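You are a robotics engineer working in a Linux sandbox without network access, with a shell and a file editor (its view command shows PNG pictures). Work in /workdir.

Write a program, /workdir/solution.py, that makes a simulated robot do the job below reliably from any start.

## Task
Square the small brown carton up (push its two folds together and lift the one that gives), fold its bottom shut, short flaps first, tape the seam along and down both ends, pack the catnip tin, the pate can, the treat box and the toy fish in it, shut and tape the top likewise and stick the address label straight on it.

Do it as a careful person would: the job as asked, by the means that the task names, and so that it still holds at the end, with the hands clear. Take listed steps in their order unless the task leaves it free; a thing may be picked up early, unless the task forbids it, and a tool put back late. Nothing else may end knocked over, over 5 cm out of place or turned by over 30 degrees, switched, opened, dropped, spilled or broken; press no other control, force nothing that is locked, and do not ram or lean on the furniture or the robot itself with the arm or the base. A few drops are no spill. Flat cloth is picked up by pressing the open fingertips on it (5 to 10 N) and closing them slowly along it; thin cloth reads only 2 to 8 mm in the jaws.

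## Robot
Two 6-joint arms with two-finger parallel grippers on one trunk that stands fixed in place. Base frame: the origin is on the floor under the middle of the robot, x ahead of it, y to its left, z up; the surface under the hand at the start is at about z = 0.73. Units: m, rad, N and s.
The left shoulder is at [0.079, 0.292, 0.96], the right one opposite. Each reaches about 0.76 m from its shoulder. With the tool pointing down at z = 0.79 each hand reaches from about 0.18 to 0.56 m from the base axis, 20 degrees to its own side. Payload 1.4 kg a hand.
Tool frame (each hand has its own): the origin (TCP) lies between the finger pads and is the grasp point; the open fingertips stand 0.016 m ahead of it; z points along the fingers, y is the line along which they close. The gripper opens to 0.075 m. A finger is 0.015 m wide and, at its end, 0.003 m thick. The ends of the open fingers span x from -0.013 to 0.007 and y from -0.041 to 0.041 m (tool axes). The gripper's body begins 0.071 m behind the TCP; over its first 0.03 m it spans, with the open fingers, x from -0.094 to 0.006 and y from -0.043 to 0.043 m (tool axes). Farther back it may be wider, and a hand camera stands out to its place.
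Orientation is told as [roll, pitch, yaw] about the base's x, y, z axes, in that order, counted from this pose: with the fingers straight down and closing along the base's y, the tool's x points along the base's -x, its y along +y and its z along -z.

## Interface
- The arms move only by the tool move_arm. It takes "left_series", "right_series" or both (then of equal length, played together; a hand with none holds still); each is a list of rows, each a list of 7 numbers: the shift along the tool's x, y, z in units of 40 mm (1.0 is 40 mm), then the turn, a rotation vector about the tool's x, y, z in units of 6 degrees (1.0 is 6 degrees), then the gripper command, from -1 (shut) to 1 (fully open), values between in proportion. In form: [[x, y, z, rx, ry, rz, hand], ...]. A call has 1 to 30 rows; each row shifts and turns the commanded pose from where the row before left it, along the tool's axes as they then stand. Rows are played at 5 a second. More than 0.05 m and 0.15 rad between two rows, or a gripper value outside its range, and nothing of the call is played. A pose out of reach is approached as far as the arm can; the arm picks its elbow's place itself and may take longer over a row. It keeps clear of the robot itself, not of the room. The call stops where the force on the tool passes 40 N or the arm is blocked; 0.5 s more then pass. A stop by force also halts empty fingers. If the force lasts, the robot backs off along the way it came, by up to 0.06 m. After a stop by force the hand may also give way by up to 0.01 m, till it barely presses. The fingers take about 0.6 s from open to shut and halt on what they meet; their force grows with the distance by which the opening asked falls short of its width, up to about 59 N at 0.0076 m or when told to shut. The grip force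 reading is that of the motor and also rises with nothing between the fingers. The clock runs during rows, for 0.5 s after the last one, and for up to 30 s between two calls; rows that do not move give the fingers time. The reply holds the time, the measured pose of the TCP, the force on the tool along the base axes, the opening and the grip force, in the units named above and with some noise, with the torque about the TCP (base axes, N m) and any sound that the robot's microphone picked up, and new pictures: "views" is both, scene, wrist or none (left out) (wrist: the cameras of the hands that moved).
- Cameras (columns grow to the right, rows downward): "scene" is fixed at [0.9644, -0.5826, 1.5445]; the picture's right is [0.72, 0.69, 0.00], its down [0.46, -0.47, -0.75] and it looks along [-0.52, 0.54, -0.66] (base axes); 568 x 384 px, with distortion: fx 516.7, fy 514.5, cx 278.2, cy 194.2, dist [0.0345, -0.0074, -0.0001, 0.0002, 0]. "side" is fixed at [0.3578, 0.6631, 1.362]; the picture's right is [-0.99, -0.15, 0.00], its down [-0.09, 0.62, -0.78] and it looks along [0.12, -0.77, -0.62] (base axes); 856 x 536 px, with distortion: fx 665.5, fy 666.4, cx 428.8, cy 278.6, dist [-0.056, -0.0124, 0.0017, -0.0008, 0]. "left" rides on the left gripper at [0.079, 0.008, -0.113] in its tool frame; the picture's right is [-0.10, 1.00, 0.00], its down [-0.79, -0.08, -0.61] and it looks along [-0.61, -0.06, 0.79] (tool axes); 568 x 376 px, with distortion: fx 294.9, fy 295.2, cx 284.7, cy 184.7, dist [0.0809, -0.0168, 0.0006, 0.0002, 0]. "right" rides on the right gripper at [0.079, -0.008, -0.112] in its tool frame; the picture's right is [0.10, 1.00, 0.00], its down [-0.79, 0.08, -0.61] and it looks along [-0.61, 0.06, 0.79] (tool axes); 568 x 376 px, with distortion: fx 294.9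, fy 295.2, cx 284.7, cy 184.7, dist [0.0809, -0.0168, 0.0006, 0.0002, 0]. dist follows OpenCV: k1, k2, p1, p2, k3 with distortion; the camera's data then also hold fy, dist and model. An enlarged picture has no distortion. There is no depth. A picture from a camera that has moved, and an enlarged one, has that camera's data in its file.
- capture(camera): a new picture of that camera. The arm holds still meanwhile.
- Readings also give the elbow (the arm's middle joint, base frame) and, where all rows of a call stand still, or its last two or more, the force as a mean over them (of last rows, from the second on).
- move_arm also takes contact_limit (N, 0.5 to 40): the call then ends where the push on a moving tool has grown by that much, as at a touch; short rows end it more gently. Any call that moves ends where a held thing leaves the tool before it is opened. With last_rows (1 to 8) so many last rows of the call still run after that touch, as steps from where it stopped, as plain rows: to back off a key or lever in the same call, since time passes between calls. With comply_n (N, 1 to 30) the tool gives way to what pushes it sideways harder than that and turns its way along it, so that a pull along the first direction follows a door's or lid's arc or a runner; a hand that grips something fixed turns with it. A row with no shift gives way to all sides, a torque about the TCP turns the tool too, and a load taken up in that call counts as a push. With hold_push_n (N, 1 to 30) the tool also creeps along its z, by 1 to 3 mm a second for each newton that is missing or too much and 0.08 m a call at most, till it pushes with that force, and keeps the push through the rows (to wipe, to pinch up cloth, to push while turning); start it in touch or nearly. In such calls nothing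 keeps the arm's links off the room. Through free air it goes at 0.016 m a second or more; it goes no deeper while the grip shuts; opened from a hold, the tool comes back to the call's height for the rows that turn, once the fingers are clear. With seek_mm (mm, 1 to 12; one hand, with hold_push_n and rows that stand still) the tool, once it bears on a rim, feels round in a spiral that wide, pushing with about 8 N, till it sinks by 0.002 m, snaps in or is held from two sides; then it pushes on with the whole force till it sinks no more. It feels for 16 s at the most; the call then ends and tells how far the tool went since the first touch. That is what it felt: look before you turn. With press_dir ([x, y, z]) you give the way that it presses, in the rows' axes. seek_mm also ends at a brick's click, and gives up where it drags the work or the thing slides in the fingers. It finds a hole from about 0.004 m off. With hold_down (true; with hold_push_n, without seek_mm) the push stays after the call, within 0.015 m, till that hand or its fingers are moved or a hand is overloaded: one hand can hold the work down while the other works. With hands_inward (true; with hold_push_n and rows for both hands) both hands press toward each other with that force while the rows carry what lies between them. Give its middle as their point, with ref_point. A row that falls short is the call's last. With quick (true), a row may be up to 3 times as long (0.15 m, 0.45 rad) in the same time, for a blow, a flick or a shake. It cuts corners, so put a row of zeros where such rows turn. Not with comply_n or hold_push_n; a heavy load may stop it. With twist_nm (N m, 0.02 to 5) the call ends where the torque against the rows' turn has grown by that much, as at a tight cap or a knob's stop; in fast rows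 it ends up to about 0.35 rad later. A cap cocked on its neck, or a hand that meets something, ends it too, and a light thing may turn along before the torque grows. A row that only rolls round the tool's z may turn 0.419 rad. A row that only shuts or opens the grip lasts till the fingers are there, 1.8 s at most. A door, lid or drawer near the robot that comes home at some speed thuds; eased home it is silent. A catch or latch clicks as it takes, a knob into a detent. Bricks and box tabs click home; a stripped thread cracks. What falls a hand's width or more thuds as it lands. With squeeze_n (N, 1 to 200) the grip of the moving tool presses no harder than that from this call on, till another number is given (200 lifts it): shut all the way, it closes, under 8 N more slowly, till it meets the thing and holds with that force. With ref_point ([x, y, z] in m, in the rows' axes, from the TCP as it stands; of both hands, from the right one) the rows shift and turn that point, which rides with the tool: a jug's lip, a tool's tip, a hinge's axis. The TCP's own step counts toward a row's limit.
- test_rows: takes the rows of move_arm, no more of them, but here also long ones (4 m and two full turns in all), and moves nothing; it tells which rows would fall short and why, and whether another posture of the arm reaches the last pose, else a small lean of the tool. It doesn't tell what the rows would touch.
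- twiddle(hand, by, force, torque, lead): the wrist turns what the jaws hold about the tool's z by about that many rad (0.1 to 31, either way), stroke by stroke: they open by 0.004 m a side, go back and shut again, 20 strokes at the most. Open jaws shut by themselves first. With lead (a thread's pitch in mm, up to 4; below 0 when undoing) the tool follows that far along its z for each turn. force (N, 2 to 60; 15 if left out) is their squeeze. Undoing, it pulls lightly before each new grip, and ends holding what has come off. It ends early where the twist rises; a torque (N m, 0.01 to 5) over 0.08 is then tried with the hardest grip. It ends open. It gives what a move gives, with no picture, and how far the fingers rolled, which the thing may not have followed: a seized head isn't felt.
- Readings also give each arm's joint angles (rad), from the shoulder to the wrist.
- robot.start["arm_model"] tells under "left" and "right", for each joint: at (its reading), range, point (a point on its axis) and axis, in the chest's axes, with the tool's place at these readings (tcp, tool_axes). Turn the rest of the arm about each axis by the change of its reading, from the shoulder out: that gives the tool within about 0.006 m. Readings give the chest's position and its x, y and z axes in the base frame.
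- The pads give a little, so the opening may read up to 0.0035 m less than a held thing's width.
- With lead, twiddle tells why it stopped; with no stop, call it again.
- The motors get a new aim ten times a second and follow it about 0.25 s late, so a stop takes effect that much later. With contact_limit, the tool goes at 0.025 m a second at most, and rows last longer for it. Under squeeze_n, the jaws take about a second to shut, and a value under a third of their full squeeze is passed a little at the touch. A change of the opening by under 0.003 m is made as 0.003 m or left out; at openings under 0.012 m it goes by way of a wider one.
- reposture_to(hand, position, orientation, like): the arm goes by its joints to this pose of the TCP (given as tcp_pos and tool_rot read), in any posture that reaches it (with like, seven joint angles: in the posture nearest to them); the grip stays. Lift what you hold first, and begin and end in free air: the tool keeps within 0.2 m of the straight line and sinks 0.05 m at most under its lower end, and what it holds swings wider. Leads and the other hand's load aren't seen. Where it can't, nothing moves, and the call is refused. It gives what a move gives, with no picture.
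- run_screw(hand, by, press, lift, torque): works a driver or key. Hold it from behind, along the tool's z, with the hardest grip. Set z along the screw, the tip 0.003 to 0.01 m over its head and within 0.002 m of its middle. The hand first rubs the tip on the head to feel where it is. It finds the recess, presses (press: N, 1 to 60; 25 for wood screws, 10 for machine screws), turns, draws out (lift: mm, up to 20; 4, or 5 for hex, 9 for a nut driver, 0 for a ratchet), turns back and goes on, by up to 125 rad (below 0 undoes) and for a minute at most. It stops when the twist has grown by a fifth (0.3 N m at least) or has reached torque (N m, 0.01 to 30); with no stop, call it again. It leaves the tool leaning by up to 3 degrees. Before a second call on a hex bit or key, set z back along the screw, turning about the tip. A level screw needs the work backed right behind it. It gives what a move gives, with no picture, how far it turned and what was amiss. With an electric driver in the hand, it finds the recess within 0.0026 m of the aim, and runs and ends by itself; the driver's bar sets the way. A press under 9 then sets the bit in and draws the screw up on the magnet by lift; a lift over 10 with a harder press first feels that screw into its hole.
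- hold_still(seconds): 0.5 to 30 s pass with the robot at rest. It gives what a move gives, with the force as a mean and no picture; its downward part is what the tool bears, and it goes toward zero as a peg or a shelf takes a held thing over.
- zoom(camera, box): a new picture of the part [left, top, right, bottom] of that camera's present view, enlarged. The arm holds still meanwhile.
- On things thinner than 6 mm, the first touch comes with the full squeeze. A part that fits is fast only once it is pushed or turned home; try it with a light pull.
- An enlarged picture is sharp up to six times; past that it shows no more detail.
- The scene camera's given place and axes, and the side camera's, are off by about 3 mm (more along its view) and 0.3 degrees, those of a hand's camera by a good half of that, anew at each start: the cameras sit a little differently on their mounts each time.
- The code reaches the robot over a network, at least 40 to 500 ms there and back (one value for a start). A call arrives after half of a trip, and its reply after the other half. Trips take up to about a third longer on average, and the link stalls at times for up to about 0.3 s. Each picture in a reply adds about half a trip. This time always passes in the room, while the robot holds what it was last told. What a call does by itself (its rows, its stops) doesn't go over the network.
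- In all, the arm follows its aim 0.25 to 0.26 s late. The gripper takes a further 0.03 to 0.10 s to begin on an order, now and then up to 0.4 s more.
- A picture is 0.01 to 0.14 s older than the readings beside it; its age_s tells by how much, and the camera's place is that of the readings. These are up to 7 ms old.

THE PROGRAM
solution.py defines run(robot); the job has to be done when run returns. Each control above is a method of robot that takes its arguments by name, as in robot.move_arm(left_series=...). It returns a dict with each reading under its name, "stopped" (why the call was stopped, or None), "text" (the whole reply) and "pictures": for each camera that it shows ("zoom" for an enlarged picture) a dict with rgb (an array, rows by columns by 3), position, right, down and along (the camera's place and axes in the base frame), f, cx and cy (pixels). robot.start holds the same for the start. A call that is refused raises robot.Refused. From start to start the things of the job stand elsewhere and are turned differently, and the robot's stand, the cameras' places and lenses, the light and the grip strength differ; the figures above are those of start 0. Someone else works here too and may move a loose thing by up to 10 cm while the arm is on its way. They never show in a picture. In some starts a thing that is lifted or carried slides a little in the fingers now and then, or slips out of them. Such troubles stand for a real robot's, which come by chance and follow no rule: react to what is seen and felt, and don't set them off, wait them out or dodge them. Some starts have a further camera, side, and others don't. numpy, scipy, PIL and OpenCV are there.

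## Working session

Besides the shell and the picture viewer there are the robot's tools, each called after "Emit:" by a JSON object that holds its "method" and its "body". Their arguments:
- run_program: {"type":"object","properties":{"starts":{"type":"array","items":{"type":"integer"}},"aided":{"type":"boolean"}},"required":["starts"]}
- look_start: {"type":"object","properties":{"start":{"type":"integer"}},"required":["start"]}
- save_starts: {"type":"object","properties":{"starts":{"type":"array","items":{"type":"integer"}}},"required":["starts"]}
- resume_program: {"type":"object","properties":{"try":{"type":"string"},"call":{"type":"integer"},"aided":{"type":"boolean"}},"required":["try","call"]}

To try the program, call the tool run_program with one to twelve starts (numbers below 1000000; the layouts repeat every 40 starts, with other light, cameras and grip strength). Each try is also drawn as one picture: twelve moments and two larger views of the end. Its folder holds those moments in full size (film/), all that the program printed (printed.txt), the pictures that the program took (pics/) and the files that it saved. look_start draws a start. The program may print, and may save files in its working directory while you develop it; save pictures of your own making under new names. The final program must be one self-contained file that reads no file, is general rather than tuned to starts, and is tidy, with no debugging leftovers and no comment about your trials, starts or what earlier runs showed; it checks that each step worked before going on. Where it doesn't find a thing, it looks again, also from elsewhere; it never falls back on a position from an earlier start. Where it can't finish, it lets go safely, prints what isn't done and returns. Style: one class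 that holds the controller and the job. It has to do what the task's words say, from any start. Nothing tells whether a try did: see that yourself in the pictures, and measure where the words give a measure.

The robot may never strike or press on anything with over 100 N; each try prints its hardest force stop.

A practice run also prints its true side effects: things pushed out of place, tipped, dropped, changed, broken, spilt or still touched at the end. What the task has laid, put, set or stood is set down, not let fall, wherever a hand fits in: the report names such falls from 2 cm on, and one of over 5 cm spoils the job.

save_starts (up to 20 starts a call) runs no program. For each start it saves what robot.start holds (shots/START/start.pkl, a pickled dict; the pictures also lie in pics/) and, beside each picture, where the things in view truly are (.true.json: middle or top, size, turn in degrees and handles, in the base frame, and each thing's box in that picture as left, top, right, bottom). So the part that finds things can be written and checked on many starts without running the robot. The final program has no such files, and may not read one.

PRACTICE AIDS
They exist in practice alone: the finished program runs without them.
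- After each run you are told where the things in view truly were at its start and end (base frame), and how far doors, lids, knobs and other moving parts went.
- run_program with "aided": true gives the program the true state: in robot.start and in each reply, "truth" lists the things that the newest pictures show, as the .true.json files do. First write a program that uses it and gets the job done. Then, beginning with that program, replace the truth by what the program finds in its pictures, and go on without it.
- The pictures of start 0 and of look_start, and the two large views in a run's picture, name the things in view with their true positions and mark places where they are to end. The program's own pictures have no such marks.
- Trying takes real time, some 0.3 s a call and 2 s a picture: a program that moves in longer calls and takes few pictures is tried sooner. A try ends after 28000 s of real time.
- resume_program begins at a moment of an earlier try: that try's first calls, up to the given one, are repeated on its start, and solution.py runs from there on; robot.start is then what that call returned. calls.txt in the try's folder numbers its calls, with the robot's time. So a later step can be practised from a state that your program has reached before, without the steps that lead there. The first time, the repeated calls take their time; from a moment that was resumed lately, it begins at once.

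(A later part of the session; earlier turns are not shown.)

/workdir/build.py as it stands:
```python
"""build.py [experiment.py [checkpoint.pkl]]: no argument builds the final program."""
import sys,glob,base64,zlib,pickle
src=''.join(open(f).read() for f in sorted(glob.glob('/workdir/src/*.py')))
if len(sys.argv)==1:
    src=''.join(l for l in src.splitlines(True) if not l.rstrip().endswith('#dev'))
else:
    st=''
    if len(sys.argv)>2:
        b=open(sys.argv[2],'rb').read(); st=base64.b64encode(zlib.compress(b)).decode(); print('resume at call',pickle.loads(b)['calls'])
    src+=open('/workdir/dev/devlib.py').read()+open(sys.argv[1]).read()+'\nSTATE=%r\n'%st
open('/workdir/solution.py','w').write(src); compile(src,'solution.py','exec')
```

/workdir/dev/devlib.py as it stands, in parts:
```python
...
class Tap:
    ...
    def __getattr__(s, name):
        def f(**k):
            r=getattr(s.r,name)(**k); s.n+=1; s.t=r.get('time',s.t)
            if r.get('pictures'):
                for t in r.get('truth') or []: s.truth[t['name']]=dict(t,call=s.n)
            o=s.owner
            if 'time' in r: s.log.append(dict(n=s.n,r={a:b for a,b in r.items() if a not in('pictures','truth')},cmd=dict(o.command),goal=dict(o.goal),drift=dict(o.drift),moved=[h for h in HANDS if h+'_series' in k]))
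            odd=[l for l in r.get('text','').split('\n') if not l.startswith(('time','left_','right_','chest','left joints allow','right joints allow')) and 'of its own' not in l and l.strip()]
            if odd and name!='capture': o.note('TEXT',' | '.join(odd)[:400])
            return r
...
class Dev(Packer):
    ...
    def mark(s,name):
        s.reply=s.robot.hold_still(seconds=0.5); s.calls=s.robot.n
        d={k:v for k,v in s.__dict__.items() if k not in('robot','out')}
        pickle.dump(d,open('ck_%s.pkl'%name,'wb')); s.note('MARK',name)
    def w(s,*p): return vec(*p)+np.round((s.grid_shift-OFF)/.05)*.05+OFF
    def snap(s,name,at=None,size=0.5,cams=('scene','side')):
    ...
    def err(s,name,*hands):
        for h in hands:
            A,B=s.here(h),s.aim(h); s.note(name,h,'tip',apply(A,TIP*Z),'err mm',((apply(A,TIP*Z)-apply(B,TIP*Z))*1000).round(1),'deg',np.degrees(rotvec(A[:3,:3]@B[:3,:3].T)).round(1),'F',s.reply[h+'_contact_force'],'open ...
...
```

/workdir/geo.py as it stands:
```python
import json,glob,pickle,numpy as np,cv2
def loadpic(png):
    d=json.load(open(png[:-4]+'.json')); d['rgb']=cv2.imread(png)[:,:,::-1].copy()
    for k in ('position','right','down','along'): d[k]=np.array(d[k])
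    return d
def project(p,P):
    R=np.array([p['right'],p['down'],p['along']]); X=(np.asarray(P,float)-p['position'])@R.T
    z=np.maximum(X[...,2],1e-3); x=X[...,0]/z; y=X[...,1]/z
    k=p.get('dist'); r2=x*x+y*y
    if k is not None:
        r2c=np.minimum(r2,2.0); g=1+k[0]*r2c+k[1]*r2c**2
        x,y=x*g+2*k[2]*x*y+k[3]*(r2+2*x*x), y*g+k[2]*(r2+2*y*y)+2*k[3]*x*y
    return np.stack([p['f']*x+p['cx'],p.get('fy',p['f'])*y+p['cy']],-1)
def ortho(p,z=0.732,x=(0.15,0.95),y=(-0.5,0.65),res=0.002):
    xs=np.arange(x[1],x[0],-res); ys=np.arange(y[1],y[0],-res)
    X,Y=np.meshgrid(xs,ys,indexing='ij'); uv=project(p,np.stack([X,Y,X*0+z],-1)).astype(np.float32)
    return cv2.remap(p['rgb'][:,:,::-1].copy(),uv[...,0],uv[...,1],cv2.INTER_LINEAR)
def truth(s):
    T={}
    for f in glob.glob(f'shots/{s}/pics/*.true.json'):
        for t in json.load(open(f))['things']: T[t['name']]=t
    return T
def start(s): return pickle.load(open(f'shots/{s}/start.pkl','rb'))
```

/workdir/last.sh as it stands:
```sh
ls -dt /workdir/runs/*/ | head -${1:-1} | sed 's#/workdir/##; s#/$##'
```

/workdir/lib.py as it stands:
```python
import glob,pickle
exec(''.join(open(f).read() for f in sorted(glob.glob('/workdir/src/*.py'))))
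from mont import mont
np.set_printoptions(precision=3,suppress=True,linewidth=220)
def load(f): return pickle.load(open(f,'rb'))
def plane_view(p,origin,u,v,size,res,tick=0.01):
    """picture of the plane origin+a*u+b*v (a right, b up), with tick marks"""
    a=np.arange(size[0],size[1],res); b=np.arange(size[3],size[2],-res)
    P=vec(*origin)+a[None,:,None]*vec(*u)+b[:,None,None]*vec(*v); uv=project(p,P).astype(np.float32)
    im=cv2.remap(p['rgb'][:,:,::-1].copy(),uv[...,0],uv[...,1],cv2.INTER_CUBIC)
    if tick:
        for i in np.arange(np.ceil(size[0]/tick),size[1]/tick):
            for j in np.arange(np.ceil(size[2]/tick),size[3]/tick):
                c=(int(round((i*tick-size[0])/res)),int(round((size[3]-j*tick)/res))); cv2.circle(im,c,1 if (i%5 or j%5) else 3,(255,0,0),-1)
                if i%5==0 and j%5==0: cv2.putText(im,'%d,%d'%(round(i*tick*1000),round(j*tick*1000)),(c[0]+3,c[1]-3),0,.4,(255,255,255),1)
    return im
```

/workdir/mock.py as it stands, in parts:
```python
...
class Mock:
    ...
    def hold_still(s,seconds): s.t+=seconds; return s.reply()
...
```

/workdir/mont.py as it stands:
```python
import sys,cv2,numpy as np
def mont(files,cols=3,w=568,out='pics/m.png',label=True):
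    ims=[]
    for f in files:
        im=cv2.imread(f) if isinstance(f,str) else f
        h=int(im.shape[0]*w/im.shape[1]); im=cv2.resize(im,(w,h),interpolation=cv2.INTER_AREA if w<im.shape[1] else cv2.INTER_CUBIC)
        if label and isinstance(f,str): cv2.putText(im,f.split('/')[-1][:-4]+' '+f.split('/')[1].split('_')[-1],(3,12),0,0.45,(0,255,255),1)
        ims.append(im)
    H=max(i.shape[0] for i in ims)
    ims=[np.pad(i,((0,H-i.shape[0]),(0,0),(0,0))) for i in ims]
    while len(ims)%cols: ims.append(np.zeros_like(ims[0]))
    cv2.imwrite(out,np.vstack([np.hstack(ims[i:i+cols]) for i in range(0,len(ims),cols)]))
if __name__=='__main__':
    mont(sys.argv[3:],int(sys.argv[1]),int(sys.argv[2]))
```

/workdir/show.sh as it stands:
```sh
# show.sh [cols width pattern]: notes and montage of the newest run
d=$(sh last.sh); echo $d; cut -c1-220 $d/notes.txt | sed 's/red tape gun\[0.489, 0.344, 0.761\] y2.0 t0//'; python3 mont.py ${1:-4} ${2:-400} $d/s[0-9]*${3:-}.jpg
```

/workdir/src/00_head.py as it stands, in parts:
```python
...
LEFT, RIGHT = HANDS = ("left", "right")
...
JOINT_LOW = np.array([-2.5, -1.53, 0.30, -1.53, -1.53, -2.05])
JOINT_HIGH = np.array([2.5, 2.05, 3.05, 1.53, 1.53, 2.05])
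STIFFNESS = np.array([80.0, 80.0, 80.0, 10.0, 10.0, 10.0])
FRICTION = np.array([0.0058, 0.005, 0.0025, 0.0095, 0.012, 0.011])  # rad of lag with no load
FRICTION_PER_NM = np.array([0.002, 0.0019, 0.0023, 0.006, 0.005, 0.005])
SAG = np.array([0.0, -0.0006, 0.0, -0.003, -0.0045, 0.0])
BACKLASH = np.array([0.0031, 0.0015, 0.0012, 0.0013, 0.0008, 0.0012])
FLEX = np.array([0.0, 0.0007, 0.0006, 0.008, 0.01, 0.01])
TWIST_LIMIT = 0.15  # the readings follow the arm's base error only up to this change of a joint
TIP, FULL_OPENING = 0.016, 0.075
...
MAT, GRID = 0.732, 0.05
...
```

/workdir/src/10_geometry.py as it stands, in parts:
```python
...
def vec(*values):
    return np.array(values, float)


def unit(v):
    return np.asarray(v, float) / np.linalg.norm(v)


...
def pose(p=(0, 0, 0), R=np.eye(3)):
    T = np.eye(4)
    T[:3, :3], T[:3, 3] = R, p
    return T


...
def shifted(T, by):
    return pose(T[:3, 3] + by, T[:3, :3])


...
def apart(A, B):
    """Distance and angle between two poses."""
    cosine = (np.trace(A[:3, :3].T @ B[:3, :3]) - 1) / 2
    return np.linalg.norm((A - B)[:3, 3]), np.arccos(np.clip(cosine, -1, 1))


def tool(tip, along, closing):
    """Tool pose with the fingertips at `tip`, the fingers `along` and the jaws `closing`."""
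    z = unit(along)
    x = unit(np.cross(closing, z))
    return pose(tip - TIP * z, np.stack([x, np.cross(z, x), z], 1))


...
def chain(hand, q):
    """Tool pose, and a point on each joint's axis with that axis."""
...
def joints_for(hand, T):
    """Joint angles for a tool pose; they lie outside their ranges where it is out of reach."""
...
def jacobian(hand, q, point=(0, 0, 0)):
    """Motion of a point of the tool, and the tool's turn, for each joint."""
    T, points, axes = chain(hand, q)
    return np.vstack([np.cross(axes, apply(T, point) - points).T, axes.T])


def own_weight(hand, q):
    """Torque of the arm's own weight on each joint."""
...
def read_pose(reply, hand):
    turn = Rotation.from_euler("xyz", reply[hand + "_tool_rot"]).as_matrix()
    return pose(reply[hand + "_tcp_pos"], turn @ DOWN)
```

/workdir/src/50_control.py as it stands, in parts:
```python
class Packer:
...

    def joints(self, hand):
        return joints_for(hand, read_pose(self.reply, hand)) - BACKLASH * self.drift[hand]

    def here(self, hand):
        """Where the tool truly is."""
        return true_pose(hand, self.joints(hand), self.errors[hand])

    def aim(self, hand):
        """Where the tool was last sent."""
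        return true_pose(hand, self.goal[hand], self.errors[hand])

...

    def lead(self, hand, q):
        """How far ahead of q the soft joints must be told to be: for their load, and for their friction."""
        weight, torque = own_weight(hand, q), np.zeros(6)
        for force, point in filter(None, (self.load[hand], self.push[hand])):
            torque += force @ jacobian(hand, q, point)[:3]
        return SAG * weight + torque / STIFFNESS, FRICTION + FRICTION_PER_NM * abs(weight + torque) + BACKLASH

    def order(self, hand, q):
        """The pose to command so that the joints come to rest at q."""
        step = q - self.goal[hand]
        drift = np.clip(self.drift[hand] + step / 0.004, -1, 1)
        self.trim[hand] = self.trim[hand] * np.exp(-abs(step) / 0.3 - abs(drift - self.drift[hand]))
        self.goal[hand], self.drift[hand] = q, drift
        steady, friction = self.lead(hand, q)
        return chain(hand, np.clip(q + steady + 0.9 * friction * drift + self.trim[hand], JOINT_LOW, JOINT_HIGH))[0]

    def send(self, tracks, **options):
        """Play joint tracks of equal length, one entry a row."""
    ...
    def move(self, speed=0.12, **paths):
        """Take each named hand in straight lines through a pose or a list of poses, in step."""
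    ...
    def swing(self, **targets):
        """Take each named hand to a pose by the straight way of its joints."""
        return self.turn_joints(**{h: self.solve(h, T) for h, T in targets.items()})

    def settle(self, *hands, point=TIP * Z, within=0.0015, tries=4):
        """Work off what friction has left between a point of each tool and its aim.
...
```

Emit:
{"method": "resume_program", "body": {"try": "013_start0", "call": 77, "aided": true}}

```text
start 0: the program ran to its end; ended at 306 s after 161 calls; force stops 0; side effects: craft tape gun on the floor; kitten carton is still touched; picture: runs/014_start0/film.png
truly, at the start (base frame, m): small brown carton middle [0.46, 0.14, 0.734], turned -90.0 degrees; catnip tin middle [0.368, -0.196, 0.75], turned 91.0 degrees; small brown carton inside top [0.415, 0.14, 0.81], turned -90.0 degrees; pate can middle [0.418, -0.288, 0.747], turned -147.0 degrees; treat box middle [0.448, -0.195, 0.748], turned -87.0 degrees; toy fish middle [0.657, -0.101, 0.743], turned -46.0 degrees; address label middle [0.59, -0.24, 0.807], turned -90.0 degrees; small brown carton left bottom flap middle [0.375, 0.17, 0.74], turned to 0.0 degrees (shut 90.0, open 0.0); small brown carton front bottom flap middle [0.371, 0.14, 0.734], turned to 0.0 degrees (shut 90.0, open 0.0); small brown carton left wall middle [0.46, 0.17, 0.74], turned to 2.0 degrees (shut 90.0, open 0.0); small brown carton back bottom flap middle [0.371, -0.01, 0.743], turned to 0.0 degrees (shut 90.0, open 0.0); small brown carton left top flap middle [0.545, 0.17, 0.74], turned to 0.0 degrees (shut 90.0, open 0.0); small brown carton front top flap middle [0.549, 0.14, 0.734], turned to 0.0 degrees (shut 90.0, open 0.0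); small brown carton back wall middle [0.46, -0.01, 0.743], turned to 178.0 degrees (shut 90.0, open 0.0); small brown carton right bottom flap middle [0.375, -0.04, 0.736], turned to -0.0 degrees (shut 90.0, open 0.0); red tape gun middle [0.489, 0.344, 0.761], turned 2.0 degrees
truly, at the end (base frame, m): small brown carton middle [0.434, 0.156, 0.736], turned -104.0 degrees; catnip tin middle [0.295, -0.402, 0.748], turned 91.0 degrees; small brown carton inside top [0.391, 0.165, 0.813], turned -104.0 degrees; pate can middle [0.418, -0.288, 0.747], turned -147.0 degrees; treat box middle [0.396, -0.419, 0.746], turned -87.0 degrees; toy fish middle [0.657, -0.101, 0.743], turned -46.0 degrees; address label middle [0.59, -0.24, 0.807], turned -90.0 degrees; small brown carton left wall middle [0.442, 0.186, 0.753], turned to 9.9 degrees (shut 90.0, open 0.0); small brown carton left bottom flap middle [0.359, 0.207, 0.753], turned to -0.0 degrees (shut 90.0, open 0.0); small brown carton left top flap middle [0.524, 0.166, 0.753], turned to 0.0 degrees (shut 90.0, open 0.0); small brown carton front bottom flap middle [0.348, 0.177, 0.736], turned to 0.7 degrees (shut 90.0, open 0.0); small brown carton front top flap middle [0.521, 0.135, 0.736], turned to 0.7 degrees (shut 90.0, open 0.0); small brown carton right wall middle [0.391, -0.018, 0.745], turned to 9.9 degrees (shut 90.0, open 0.0); small brown carton right top flap middle [0.474, -0.039, 0.745], turned to -0.1 degrees (shut 90.0, open 0.0); small brown carton back wall middle [0.399, 0.012, 0.763], turned to 170.1 degrees (shut 90.0, open 0.0); small brown carton back top flap middle [0.485, -0.009, 0.762], turned to 0.2 degrees (shut 90.0, open 0.0)
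truly, parts that move: small brown carton left bottom flap turns from 90 (shut) to 0 (open) degrees: 0 at the start, 0 to 0 on the way, -0 at the end; small brown carton front bottom flap turns from 90 (shut) to 0 (open) degrees: 0 at the start, 0 to 0.7 on the way, 0.7 at the end; small brown carton left wall turns from 90 (shut) to 0 (open) degrees: 2 at the start, 2 to 12.7 on the way, 9.9 at the end; small brown carton back bottom flap turns from 90 (shut) to 0 (open) degrees: 0 at the start, 0 to 0.1 on the way, 0.1 at the end; small brown carton left top flap turns from 90 (shut) to 0 (open) degrees: 0 at the start, 0 to 0.1 on the way, 0 at the end; small brown carton front top flap turns from 90 (shut) to 0 (open) degrees: 0 at the start, 0 to 0.7 on the way, 0.7 at the end; small brown carton back wall turns from 90 (shut) to 0 (open) degrees: 178 at the start, 167.3 to 178 on the way, 170.1 at the end; small brown carton right bottom flap turns from 90 (shut) to 0 (open) degrees: -0 at the start, -0 to 0.2 on the way, 0.1 at the end
```

```bash
cd /workdir && sh show.sh 4 340
```

```text
runs/014_start0
[98 153s] L1R1  [(8, 2.0, 2), (11, 2.0, 2), (14, 2.0, 3), (17, 2.0, 3), (20, 2.0, 3), (24, 9.1, 0)]
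[105 160s] released 2.0 pressed 2.0 [0.459, 0.14, 0.734]
[128 181s] L2R2  [(8, 2.0, 2), (11, 2.0, 2), (14, 2.0, 2), (17, 2.0, 2), (20, 2.0, 2), (24, 2.0, 2), (28, 7.4, 0)]
[135 188s] released 2.0 pressed 2.0 [0.458, 0.145, 0.734]
[161 214s] L2R4  [(8, 2.0, 2), (11, 2.0, 2), (14, 2.0, 2), (17, 2.0, 2), (20, 2.0, 2), (24, 2.0, 2), (28, 2.0, 2), (32, 2.0, 2)]
[168 221s] released 2.0 pressed 2.0 [0.457, 0.142, 0.734]
[191 242s] L2 .25 R1 -.05  [(8, 2.0, 1), (11, 2.0, 1), (14, 2.0, 1), (17, 2.0, 1), (20, 2.0, 1), (24, 2.0, 1), (28, 5.3, 0)]
[198 250s] released 2.0 pressed 2.0 [0.456, 0.142, 0.734]
[221 268s] L2R1  [(8, 2.0, 2), (11, 2.0, 2), (14, 2.0, 2), (17, 2.0, 2), (20, 2.0, 2), (24, 2.0, 2), (28, 8.0, 0)]
[223 270s] SNAP a12 bt=0 bw=169 fb=0 lb=0 lt=0 lw=11 rb=0 rt=-0 rw=11
[225 271s] SNAP a20 bt=0 bw=167 fb=0 lb=0 lt=0 lw=13 rb=0 rt=-0 rw=13
[227 273s] SNAP a35 bt=0 bw=171 fb=0 lb=0 lt=0 lw=9 rb=0 rt=-0 rw=9
[229 274s] SNAP a50 bt=0 bw=172 fb=0 lb=0 lt=0 lw=8 rb=0 rt=-0 rw=8
[230 277s] TEXT right hand out of reach, approached as far as the arm can: row 9 (row 9: joint 4 at its end (1 is at the shoulder); short by 0.008 m and 0.017 rad)
[231 277s] SNAP a70 bt=0 bw=178 fb=0 lb=0 lt=0 lw=2 rb=0 rt=-0 rw=2
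[233 280s] SNAP a90 bt=0 bw=178 fb=0 lb=0 lt=0 lw=2 rb=0 rt=0 rw=2
[234 282s] MARK square
[236 285s] SNAP free bt=0 bw=170 fb=1 ft=1 lb=-0 lt=0 lw=10 rt=-0 rw=10
[238 306s] SNAP later bt=0 bw=170 fb=1 ft=1 lb=-0 lt=0 lw=10 rt=-0 rw=10
```

```bash
cd /workdir
cat > dev/e6.py <<'EOF'
def experiment(s):
    A=s.w(.46,.245,MAT); B=s.w(.46,-.115,MAT); s.watch=('',)
    L2=lambda p,t:tool(p+vec(0,.003,-.002),(0,-np.sin(t),-np.cos(t)),Y)@pose((.003,0,0))
    R2=lambda p,t:tool(p-.008*Y,(0,np.sin(t),-np.cos(t)),-X)
    def force(f,d=Y): s.push={LEFT:(-f*d[1]*Y-(1+f/8)*Z,TIP*Z),RIGHT:(f*d,.008*Z)}
    s.opening={LEFT:0,RIGHT:.06}; TL=L2(A,.5); T=R2(B,.3)
    s.swing(left=shifted(TL,vec(0,.015,.07)),right=shifted(T,vec(0,-.015,.07)))
    s.move(left=shifted(TL,vec(0,.012,.008)),right=shifted(T,vec(0,-.012,.005))); s.settle(*HANDS)
    s.move(.03,left=[shifted(TL,.01*Y),TL],right=[shifted(T,-.01*Y),T])
    for f in (4,8,16,24,32):
        force(f); s.send({h:[s.goal[h]]*2 for h in HANDS})
        if f==8: s.move(.03,right=shifted(T,.015*Z))
    def at(a,f,back=0):
        t=np.radians(a); PA=A-.8*Y*.15*(1-np.cos(min(t,1.57))); PB=PA+vec(0,-.21-.15*np.cos(t),.15*np.sin(t)); force(f,unit(PA-PB))
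        s.move(.04,left=L2(PA,max(.5,t-1.0)),right=R2(PB-(.006+a*.0001)*Z-back*Y,.3-min(a,90)/90*.15))
    for a,f in ((12,26),(20,18),(30,13),(45,10),(60,7),(75,5),(90,4)):
        at(a,f); s.snap('a%d'%a,(.46,.05,.8),.6,('scene',)); s.err('',RIGHT)
    s.mark('square')
    for top in (90,105,120):
        if top>90: at(90,3); at(top,3); s.snap('a%d'%top,(.46,.05,.8),.6,('scene',)); s.err('',*HANDS)
        at(top-15,0,.005); at(top-35,0,.015); s.snap('free',(.46,.05,.8),.6,('scene',))
    s.robot.hold_still(seconds=20); s.snap('later',(.46,.05,.8),.6,('scene',))
EOF
python3 build.py dev/e6.py runs/013_start0/ck_lab.pkl && python3 mock.py | tail -3 && tail -1 /tmp/mock/notes.txt
```

```text
resume at call 77
mock ok 45 calls 72 s
[122 72s] SNAP later [0.46, 0.14, 0.734] y-90.0 t0 bb=0 bw=178 fb=0 ft=0 lb=0 lt=0 lw=2 rb=-0
```

Emit:
{"method": "resume_program", "body": {"try": "013_start0", "call": 77, "aided": true}}

```text
start 0: the program ran to its end; ended at 207 s after 45 calls; force stops 0; side effects: craft tape gun on the floor; kitten carton left is still touched; picture: runs/015_start0/film.png
truly, at the start (base frame, m): small brown carton middle [0.46, 0.14, 0.734], turned -90.0 degrees; catnip tin middle [0.368, -0.196, 0.75], turned 91.0 degrees; small brown carton inside top [0.415, 0.14, 0.81], turned -90.0 degrees; pate can middle [0.418, -0.288, 0.747], turned -147.0 degrees; treat box middle [0.448, -0.195, 0.748], turned -87.0 degrees; toy fish middle [0.657, -0.101, 0.743], turned -46.0 degrees; address label middle [0.59, -0.24, 0.807], turned -90.0 degrees; small brown carton left bottom flap middle [0.375, 0.17, 0.74], turned to 0.0 degrees (shut 90.0, open 0.0); small brown carton front bottom flap middle [0.371, 0.14,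 0.734], turned to 0.0 degrees (shut 90.0, open 0.0); small brown carton left wall middle [0.46, 0.17, 0.74], turned to 2.0 degrees (shut 90.0, open 0.0); small brown carton back bottom flap middle [0.371, -0.01, 0.743], turned to 0.0 degrees (shut 90.0, open 0.0); small brown carton left top flap middle [0.545, 0.17, 0.74], turned to 0.0 degrees (shut 90.0, open 0.0); small brown carton front top flap middle [0.549, 0.14, 0.734], turned to 0.0 degrees (shut 90.0, open 0.0); small brown carton back wall middle [0.46, -0.01, 0.743], turned to 178.0 degrees (shut 90.0, open 0.0); small brown carton right bottom flap middle [0.375, -0.04, 0.736], turned to -0.0 degrees (shut 90.0, open 0.0); red tape gun middle [0.489, 0.344, 0.761], turned 2.0 degrees
truly, at the end (base frame, m): small brown carton middle [0.46, 0.076, 0.734], turned -89.0 degrees; catnip tin middle [0.295, -0.402, 0.748], turned 91.0 degrees; small brown carton inside top [0.415, 0.075, 0.81], turned -89.0 degrees; pate can middle [0.418, -0.288, 0.747], turned -147.0 degrees; treat box middle [0.396, -0.419, 0.746], turned -87.0 degrees; toy fish middle [0.657, -0.101, 0.743], turned -46.0 degrees; address label middle [0.59, -0.24, 0.807], turned -90.0 degrees; small brown carton left wall middle [0.459, 0.106, 0.74], turned to 2.0 degrees (shut 90.0, open 0.0); small brown carton left bottom flap middle [0.374, 0.104, 0.74], turned to 0.0 degrees (shut 90.0, open 0.0); small brown carton left top flap middle [0.544, 0.108, 0.74], turned to 0.0 degrees (shut 90.0, open 0.0); small brown carton front bottom flap middle [0.371, 0.074, 0.734], turned to 0.3 degrees (shut 90.0, open 0.0); small brown carton front top flap middle [0.549, 0.078, 0.734], turned to 0.2 degrees (shut 90.0, open 0.0); small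 brown carton back wall middle [0.463, -0.074, 0.743], turned to 178.0 degrees (shut 90.0, open 0.0); small brown carton right wall middle [0.464, -0.104, 0.736], turned to 2.0 degrees (shut 90.0, open 0.0); small brown carton back bottom flap middle [0.374, -0.076, 0.743], turned to 0.0 degrees (shut 90.0, open 0.0); small brown carton right bottom flap middle [0.379, -0.106, 0.736], turned to 0.2 degrees (shut 90.0, open 0.0)
truly, parts that move: small brown carton left bottom flap turns from 90 (shut) to 0 (open) degrees: 0 at the start, 0 to 0 on the way, 0 at the end; small brown carton front bottom flap turns from 90 (shut) to 0 (open) degrees: 0 at the start, 0 to 0.3 on the way, 0.3 at the end; small brown carton left wall turns from 90 (shut) to 0 (open) degrees: 2 at the start, 2 to 6 on the way, 2 at the end; small brown carton back bottom flap turns from 90 (shut) to 0 (open) degrees: 0 at the start, 0 to 0 on the way, 0 at the end; small brown carton left top flap turns from 90 (shut) to 0 (open) degrees: 0 at the start, 0 to 0 on the way, 0 at the end; small brown carton front top flap turns from 90 (shut) to 0 (open) degrees: 0 at the start, 0 to 0.2 on the way, 0.2 at the end; small brown carton back wall turns from 90 (shut) to 0 (open) degrees: 178 at the start, 174 to 178 on the way, 178 at the end; small brown carton right bottom flap turns from 90 (shut) to 0 (open) degrees: -0 at the start, -0 to 0.2 on the way, 0.2 at the end
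A move was stopped: stopped in row 3 (right hand): the arm was blocked; the commanded pose is now the measured one
```

```bash
cd /workdir && sh show.sh 5 300
```

```text
runs/015_start0
[90 152s] TEXT stops so far: 1 | stopped in row 3 (right hand): the arm was blocked; the commanded pose is now the measured one
[91 153s] TEXT stops so far: 1
[92 153s] SNAP a12 [0.457, 0.094, 0.734] y-89.0 t0 bb=0 bt=0 bw=178 fb=0 ft=0 lb=0 lt=0 lw=2 rw=2
[92 153s]  right tip [0.451 0.01  0.793] err mm [ -2.6 136.6  37.3] deg [25.9 -3.6 11.9] F [-3.1, -0.7, 0.5] open 0.06
[93 154s] TEXT stops so far: 1
[94 154s] SNAP a20 [0.457, 0.094, 0.734] y-89.0 t0 bb=0 bt=0 bw=178 fb=0 lb=0 lt=0 lw=2 rb=0 rw=2
[94 154s]  right tip [ 0.447 -0.01   0.796] err mm [ -7.1 115.4  21.1] deg [20.5 -2.8  9.6] F [0.2, -0.2, -2.1] open 0.06
[95 156s] TEXT stops so far: 1
[96 156s] SNAP a30 [0.457, 0.094, 0.734] y-89.0 t0 bb=0 bt=0 bw=178 fb=0 lb=0 lt=0 lw=2 rb=0 rw=2
[96 156s]  right tip [ 0.448 -0.035  0.808] err mm [-5.8 88.7 10.4] deg [15.1 -1.8  7.2] F [-0.2, 0.5, -2.1] open 0.06
[97 157s] TEXT stops so far: 1
[98 157s] SNAP a45 [0.457, 0.094, 0.734] y-89.0 t0 bb=0 bw=178 fb=0 ft=0 lb=0 lt=0 lw=2 rb=0 rw=2
[98 157s]  right tip [ 0.45  -0.052  0.83 ] err mm [-4.3 67.2  2.8] deg [11.8 -1.   5.1] F [-0.8, -0.5, -2.0] open 0.06
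[99 159s] TEXT stops so far: 1
[100 159s] SNAP a60 [0.458, 0.088, 0.734] y-89.0 t0 bb=0 bt=0 bw=178 fb=0 ft=0 lb=0 lt=0 lw=2 rw=2
[100 159s]  right tip [ 0.452 -0.066  0.849] err mm [-1.8 46.7 -1. ] deg [ 8.4 -0.8  3.6] F [-1.9, -1.5, -0.9] open 0.06
[101 160s] TEXT stops so far: 1
[102 160s] SNAP a75 [0.458, 0.07, 0.734] y-89.0 t0 bb=0 bt=0 bw=178 fb=0 ft=0 lb=0 lt=0 lw=2 rw=2
[102 160s]  right tip [ 0.453 -0.071  0.861] err mm [-1.5 34.2 -2.5] deg [ 6.4 -0.3  2.9] F [-4.4, -2.3, -0.6] open 0.06
[103 162s] TEXT stops so far: 1
[104 162s] SNAP a90 [0.458, 0.07, 0.734] y-89.0 t0 bb=0 bt=0 bw=178 fb=0 ft=0 lb=0 lt=0 lw=2 rw=2
[104 162s]  right tip [ 0.45  -0.071  0.863] err mm [-3.7 26.5 -3.7] deg [5.1 0.2 2.3] F [-5.4, -3.5, -0.9] open 0.06
[105 163s] TEXT stops so far: 1
[105 163s] MARK square
[106 164s] TEXT stops so far: 1
[107 166s] TEXT stops so far: 1
[108 166s] SNAP free [0.46, 0.135, 0.734] y-89.0 t0 bw=178 fb=0 ft=0 lb=0 lt=0 lw=2 rb=0 rt=-0 rw=2
[109 168s] TEXT stops so far: 1
[110 171s] TEXT stops so far: 1
[111 171s] SNAP a105 [0.459, 0.07, 0.734] y-89.0 t0 bb=0 bt=0 bw=178 fb=0 ft=0 lb=0 lt=0 lw=2 rw=2
[111 171s]  left tip [0.451 0.104 0.741] err mm [  0.4 -19.3  10.6] deg [-2.4  0.1 -0.3] F [-0.9, 0.1, 3.0] open 0.0
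[111 171s]  right tip [ 0.449 -0.038  0.857] err mm [-4.7 20.2 -3.5] deg [4.  0.2 1.7] F [-5.6, -3.2, -0.9] open 0.06
[112 173s] TEXT stops so far: 1
[113 175s] TEXT stops so far: 1
[114 175s] SNAP free [0.461, 0.107, 0.734] y-89.0 t0 bw=178 fb=0 ft=0 lb=0 lt=0 lw=2 rb=0 rt=-0 rw=2
[115 177s] TEXT stops so far: 1
[116 181s] TEXT stops so far: 1
[117 181s] SNAP a120 [0.46, 0.075, 0.734] y-89.0 t0 bb=0 bt=0 bw=178 fb=0 ft=0 lb=0 lt=0 lw=2 rw=2
[117 181s]  left tip [0.452 0.106 0.741] err mm [  0.6 -17.8  10.5] deg [-2.2 -0.2 -0.7] F [-1.9, -1.4, 3.8] open 0.0
[117 181s]  right tip [ 0.45  -0.001  0.841] err mm [-3.8 21.9 -2.8] deg [ 3.8 -0.   1.5] F [-5.1, -4.1, -0.3] open 0.06
[118 183s] TEXT stops so far: 1
[119 186s] TEXT stops so far: 1
[120 186s] SNAP free [0.46, 0.076, 0.734] y-89.0 t0 bb=0 bw=178 fb=0 ft=0 lb=0 lt=0 lw=2 rb=0 rw=2
[121 207s] TEXT stops so far: 1
[122 207s] SNAP later [0.46, 0.076, 0.734] y-89.0 t0 bb=0 bw=178 fb=0 ft=0 lb=0 lt=0 lw=2 rb=0 rw=2
```

View /workdir/pics/m.png

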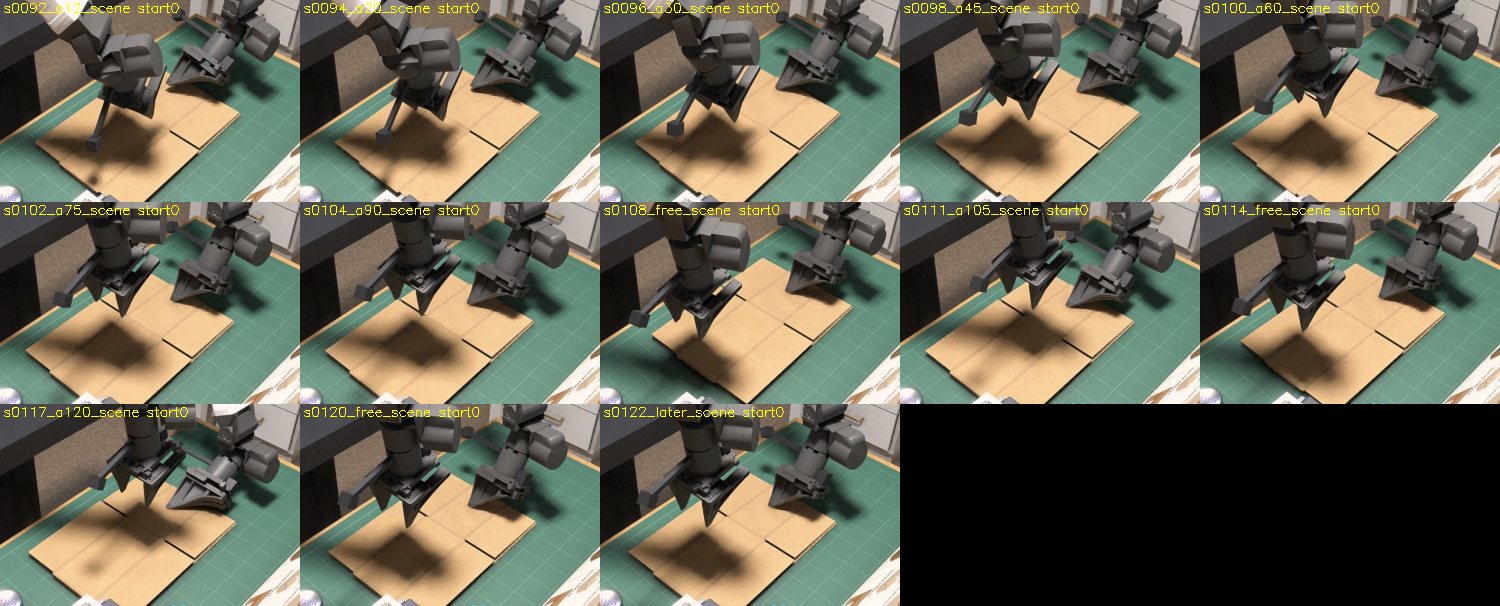

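```bash
cd /workdir && python3 - <<'EOF'
p='/workdir/src/50_control.py'; s=open(p).read()
s=s.replace('''    def joints(self, hand):
        return joints_for(hand, read_pose(self.reply, hand)) - BACKLASH * self.drift[hand]
''','''    def effort(self, hand, q):
        """Joint torques for what the hand carries and pushes."""
        return sum((force @ jacobian(hand, q, point)[:3] for force, point in filter(None, (self.load[hand], self.push[hand]))),
                   np.zeros(6))

    def joints(self, hand):
        q = joints_for(hand, read_pose(self.reply, hand))
        return q - BACKLASH * self.drift[hand] - FLEX * self.effort(hand, q)
''')
a=s.index('    def lead('); b=s.index('    def order(')
s=s[:a]+s[b:]
s=s.replace('''        steady, friction = self.lead(hand, q)
        return chain(hand, np.clip(q + steady + 0.9 * friction * drift + self.trim[hand], JOINT_LOW, JOINT_HIGH))[0]
''','''        weight, effort = own_weight(hand, q), self.effort(hand, q)
        friction = FRICTION + FRICTION_PER_NM * abs(weight) + BACKLASH
        lead = SAG * weight + effort * (1 / STIFFNESS + FLEX) + 0.9 * friction * drift + self.trim[hand]
        return chain(hand, np.clip(q + lead, JOINT_LOW, JOINT_HIGH))[0]
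''')
open(p,'w').write(s)
p='/workdir/src/00_head.py'; s=open(p).read()
s=s.replace("FLEX = np.array([0.0, 0.0007","FLEX = np.array([0.0007, 0.0007"); open(p,'w').write(s)
p='/workdir/dev/devlib.py'; s=open(p).read()
s=s.replace("('time','left_'","('time','stops so far','left_'"); open(p,'w').write(s)
p='/workdir/dev/e6.py'; s=open(p).read()
s=s.replace("(4,8,16,24,32)","(4,8,12,16,20,24,28,31)").replace("((12,26),(20,18),","((10,28),(13,24),(16,20),(22,16),")
s=s.replace("s.err('',RIGHT)\n","s.err('',RIGHT)\n        if apart(s.here(RIGHT),s.aim(RIGHT))[0]>.04: return\n")
open(p,'w').write(s)
EOF
python3 build.py dev/e6.py runs/013_start0/ck_lab.pkl && python3 mock.py | tail -3 && tail -1 /tmp/mock/notes.txt
```

```text
resume at call 77
mock ok 18 calls 21 s
[95 21s]  right tip [0.451 0.044 0.822] err mm [ -3.5 170.6  71.1] deg [31.9 -5.7 15.2] F [0, 0, 0] open 0.06
```

Emit:
{"method": "resume_program", "body": {"try": "013_start0", "call": 77, "aided": true}}

```text
start 0: the program ran to its end; ended at 210 s after 52 calls; force stops 0; side effects: craft tape gun on the floor; kitten carton right is still touched; picture: runs/016_start0/film.png
truly, at the start (base frame, m): small brown carton middle [0.46, 0.14, 0.734], turned -90.0 degrees; catnip tin middle [0.368, -0.196, 0.75], turned 91.0 degrees; small brown carton inside top [0.415, 0.14, 0.81], turned -90.0 degrees; pate can middle [0.418, -0.288, 0.747], turned -147.0 degrees; treat box middle [0.448, -0.195, 0.748], turned -87.0 degrees; toy fish middle [0.657, -0.101, 0.743], turned -46.0 degrees; address label middle [0.59, -0.24, 0.807], turned -90.0 degrees; small brown carton left bottom flap middle [0.375, 0.17, 0.74], turned to 0.0 degrees (shut 90.0, open 0.0); small brown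 carton front bottom flap middle [0.371, 0.14, 0.734], turned to 0.0 degrees (shut 90.0, open 0.0); small brown carton left wall middle [0.46, 0.17, 0.74], turned to 2.0 degrees (shut 90.0, open 0.0); small brown carton back bottom flap middle [0.371, -0.01, 0.743], turned to 0.0 degrees (shut 90.0, open 0.0); small brown carton left top flap middle [0.545, 0.17, 0.74], turned to 0.0 degrees (shut 90.0, open 0.0); small brown carton front top flap middle [0.549, 0.14, 0.734], turned to 0.0 degrees (shut 90.0, open 0.0); small brown carton back wall middle [0.46, -0.01, 0.743], turned to 178.0 degrees (shut 90.0, open 0.0); small brown carton right bottom flap middle [0.375, -0.04, 0.736], turned to -0.0 degrees (shut 90.0, open 0.0); red tape gun middle [0.489, 0.344, 0.761], turned 2.0 degrees
truly, at the end (base frame, m): small brown carton middle [0.463, 0.013, 0.734], turned -89.0 degrees; catnip tin middle [0.295, -0.402, 0.748], turned 91.0 degrees; small brown carton inside top [0.419, 0.012, 0.81], turned -89.0 degrees; pate can middle [0.418, -0.288, 0.747], turned -147.0 degrees; treat box middle [0.396, -0.419, 0.746], turned -87.0 degrees; toy fish middle [0.657, -0.101, 0.743], turned -46.0 degrees; address label middle [0.59, -0.24, 0.807], turned -90.0 degrees; small brown carton left wall middle [0.462, 0.122, 0.811], turned to 92.0 degrees (shut 90.0, open 0.0); small brown carton right wall middle [0.464, -0.091, 0.811], turned to 92.0 degrees (shut 90.0, open 0.0); small brown carton left bottom flap middle [0.377, 0.121, 0.811], turned to -0.0 degrees (shut 90.0, open 0.0); small brown carton right bottom flap middle [0.38, -0.092, 0.811], turned to -0.0 degrees (shut 90.0, open 0.0); small brown carton left top flap middle [0.547, 0.122, 0.811],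 turned to 1.4 degrees (shut 90.0, open 0.0); small brown carton right top flap middle [0.549, -0.09, 0.811], turned to -0.0 degrees (shut 90.0, open 0.0); small brown carton back wall middle [0.463, 0.018, 0.887], turned to 88.0 degrees (shut 90.0, open 0.0); small brown carton front bottom flap middle [0.374, 0.012, 0.734], turned to 0.3 degrees (shut 90.0, open 0.0); small brown carton back bottom flap middle [0.374, 0.017, 0.887], turned to -0.0 degrees (shut 90.0, open 0.0)
truly, parts that move: small brown carton left bottom flap turns from 90 (shut) to 0 (open) degrees: 0 at the start, 0 to 0 on the way, -0 at the end; small brown carton front bottom flap turns from 90 (shut) to 0 (open) degrees: 0 at the start, 0 to 0.3 on the way, 0.3 at the end; small brown carton left wall turns from 90 (shut) to 0 (open) degrees: 2 at the start, 2 to 129.6 on the way, 92 at the end; small brown carton back bottom flap turns from 90 (shut) to 0 (open) degrees: 0 at the start, 0 to 0 on the way, -0 at the end; small brown carton left top flap turns from 90 (shut) to 0 (open) degrees: 0 at the start, 0 to 3.3 on the way, 1.4 at the end; small brown carton front top flap turns from 90 (shut) to 0 (open) degrees: 0 at the start, 0 to 0.4 on the way, 0.4 at the end; small brown carton back wall turns from 90 (shut) to 0 (open) degrees: 178 at the start, 50.4 to 178 on the way, 88 at the end; small brown carton right bottom flap turns from 90 (shut) to 0 (open) degrees: -0 at the start, -0 to -0 on the way, -0 at the end
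A move was stopped: stopped in row 2 (right hand): the arm was blocked; the commanded pose is now the measured one
```

```bash
cd /workdir && sh show.sh 5 300
```

```text
runs/016_start0
[93 154s] TEXT stopped in row 2 (right hand): the arm was blocked; the commanded pose is now the measured one
[95 155s] SNAP a10 [0.46, 0.141, 0.734] y-90.0 t0 bb=-0 bw=169 fb=0 lb=-0 lt=-0 lw=11 rb=-0 rt=-0 rw=11
[95 155s]  right tip [ 0.449 -0.127  0.756] err mm [-5.2 -0.4  5.1] deg [0.2 0.8 0.3] F [-3.0, -31.8, 4.9] open 0.06
[97 156s] SNAP a13 [0.46, 0.141, 0.734] y-90.0 t0 bb=-0 bw=168 fb=0 lb=-0 lt=-0 lw=12 rb=-0 rt=-0 rw=12
[97 156s]  right tip [ 0.45  -0.126  0.757] err mm [-4.3  0.3 -1. ] deg [0.7 0.6 0.2] F [0.0, -25.3, 0.6] open 0.06
[99 157s] SNAP a16 [0.46, 0.14, 0.734] y-90.0 t0 bb=-0 bw=164 fb=0 lb=-0 lt=-0 lw=16 rb=-0 rt=-0 rw=16
[99 157s]  right tip [ 0.45  -0.124  0.768] err mm [-4.3  2.8  2.2] deg [1.4 0.3 0.1] F [-0.7, -20.5, 0.7] open 0.06
[101 158s] SNAP a22 [0.461, 0.14, 0.734] y-90.0 t0 bb=-0 bw=158 fb=0 lb=-0 lt=-0 lw=22 rb=-0 rt=-0 rw=22
[101 158s]  right tip [ 0.452 -0.119  0.782] err mm [-1.9  6.   2.2] deg [2.  0.1 0.6] F [-0.9, -16.1, 2.6] open 0.06
[103 159s] SNAP a30 [0.462, 0.137, 0.734] y-90.0 t0 bb=-0 bw=150 fb=0 lb=-0 lt=-0 lw=30 rb=-0 rt=-0 rw=30
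[103 159s]  right tip [ 0.453 -0.111  0.804] err mm [-0.9 12.2  5.5] deg [ 3.1 -0.1  0.5] F [0.0, -12.4, 3.3] open 0.06
[105 161s] SNAP a45 [0.466, 0.119, 0.734] y-90.0 t0 bb=-0 bw=133 fb=0 lb=-0 lt=-0 lw=47 rb=-0 rt=-0 rw=47
[105 161s]  right tip [ 0.455 -0.102  0.838] err mm [ 1.4 16.6 10. ] deg [ 3.9 -0.9  0.2] F [-0.9, -8.5, 4.1] open 0.06
[107 162s] SNAP a60 [0.467, 0.088, 0.734] y-90.0 t0 bb=-0 bw=118 fb=0 lb=-0 lt=-0 lw=62 rb=-0 rt=-0 rw=62
[107 162s]  right tip [ 0.456 -0.103  0.861] err mm [ 2.4  9.8 11.1] deg [ 3.3 -0.8 -0. ] F [0.0, -6.7, 5.7] open 0.06
[109 164s] SNAP a75 [0.465, 0.044, 0.737] y-90.0 t1 bb=-0 bw=92 fb=0 lb=-0 lt=-0 lw=88 rb=-0 rt=-0 rw=88
[109 164s]  right tip [ 0.456 -0.09   0.876] err mm [ 2.4 15.7 12.6] deg [ 3.7 -1.6  1.2] F [-3.4, -4.5, 2.3] open 0.06
[111 165s] SNAP a90 [0.464, 0.023, 0.735] y-90.0 t1 bw=82 fb=0 ft=0 lb=-0 lt=2 lw=98 rb=-0 rt=-0 rw=98
[111 165s]  right tip [ 0.455 -0.084  0.869] err mm [ 1.3 13.8  2.5] deg [ 3.5 -0.6  0.7] F [-5.3, -4.5, 0.8] open 0.06
[112 166s] MARK square
[115 170s] SNAP free [0.463, 0.035, 0.734] y-90.0 t0 bb=-0 bt=-0 bw=108 lb=-0 lt=1 lw=72 rb=-0 rt=-0 rw=72
[118 174s] SNAP a105 [0.463, 0.016, 0.736] y-91.0 t0 bb=-0 bw=66 fb=0 lb=-0 lt=2 lw=114 rb=-0 rt=-0 rw=114
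[118 174s]  left tip [0.453 0.116 0.731] err mm [ 1.5 -7.5  1.2] deg [-0.3 -0.2  0.5] F [-0.9, 3.6, 2.9] open 0.0
[118 174s]  right tip [ 0.452 -0.051  0.86 ] err mm [-2.   7.9 -0.5] deg [ 2.2 -0.1  0.4] F [-4.7, -5.6, -0.9] open 0.06
[121 178s] SNAP free [0.464, 0.016, 0.734] y-90.0 t0 bb=-0 bt=-0 bw=93 lb=-0 lt=1 lw=87 rb=-0 rt=-0 rw=87
[124 184s] SNAP a120 [0.462, 0.015, 0.735] y-90.0 t1 bb=-0 bw=50 fb=0 lb=-0 lt=3 lw=130 rb=-0 rt=-0 rw=130
[124 184s]  left tip [0.452 0.116 0.732] err mm [ 1.2 -7.9  1.8] deg [-0.5  0.2  0.4] F [-2.7, 4.4, 3.5] open 0.0
[124 184s]  right tip [ 0.452 -0.016  0.844] err mm [-2.   6.6  0. ] deg [1.8 0.1 0.3] F [-4.8, -6.4, -0.3] open 0.06
[127 190s] SNAP free [0.463, 0.013, 0.734] y-89.0 t0 bb=-0 bw=88 fb=0 lb=-0 lt=1 lw=92 rb=-0 rt=-0 rw=92
[129 210s] SNAP later [0.463, 0.013, 0.734] y-89.0 t0 bb=-0 bw=88 fb=0 lb=-0 lt=1 lw=92 rb=-0 rt=-0 rw=92
```

```bash
cd /workdir
cat > dev/a9.py <<'EOF'
import sys; sys.path.insert(0,'/workdir')
from lib import *
for r in ('013','014','015','016'):
  for l in load('runs/%s_start0/log.pkl'%r):
    o=[np.r_[apart(l['cmd'][h],read_pose(l['r'],h)),np.linalg.norm(l['r'][h+'_contact_force'])] for h in HANDS]
    if max(o[0][0],o[1][0])>.17 or l['r']['stopped']: print(r,l['n'],o[0],o[1],(joints_for(RIGHT,l['cmd'][RIGHT])-joints_for(RIGHT,read_pose(l['r'],RIGHT))).round(2),bool(l['r']['stopped']))
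EOF
python3 dev/a9.py; sed -n 88,95p runs/016_start0/calls.txt | cut -c1-150
```

```text
013 98 [ 0.116  0.451 31.305] [ 0.175  0.591 29.883] [ 0.16 -0.04 -0.06 -0.26  0.48  0.14] False
013 117 [ 0.115  0.45  30.349] [ 0.18   0.594 30.339] [ 0.16 -0.03 -0.05 -0.28  0.48  0.14] False
014 160 [ 0.14   0.524 31.784] [ 0.176  0.601 32.024] [ 0.17 -0.05 -0.04 -0.22  0.47  0.  ] False
015 90 [0.151 0.553 7.118] [0.199 0.718 3.064] [ 0.18 -0.03 -0.07 -0.28  0.54 -0.  ] True
016 92 [ 0.123  0.486 27.053] [ 0.177  0.649 27.041] [ 0.14 -0.04 -0.05 -0.29  0.48  0.01] False
016 93 [0.146 0.563 6.719] [0.203 0.751 1.631] [ 0.17 -0.05 -0.06 -0.33  0.56  0.01] True
88 148.5 s move_arm
89 149.4 s move_arm
90 150.4 s move_arm
91 151.4 s move_arm
92 152.4 s move_arm
93 153.6 s move_arm
94 155.4 s move_arm
95 155.4 s zoom
```

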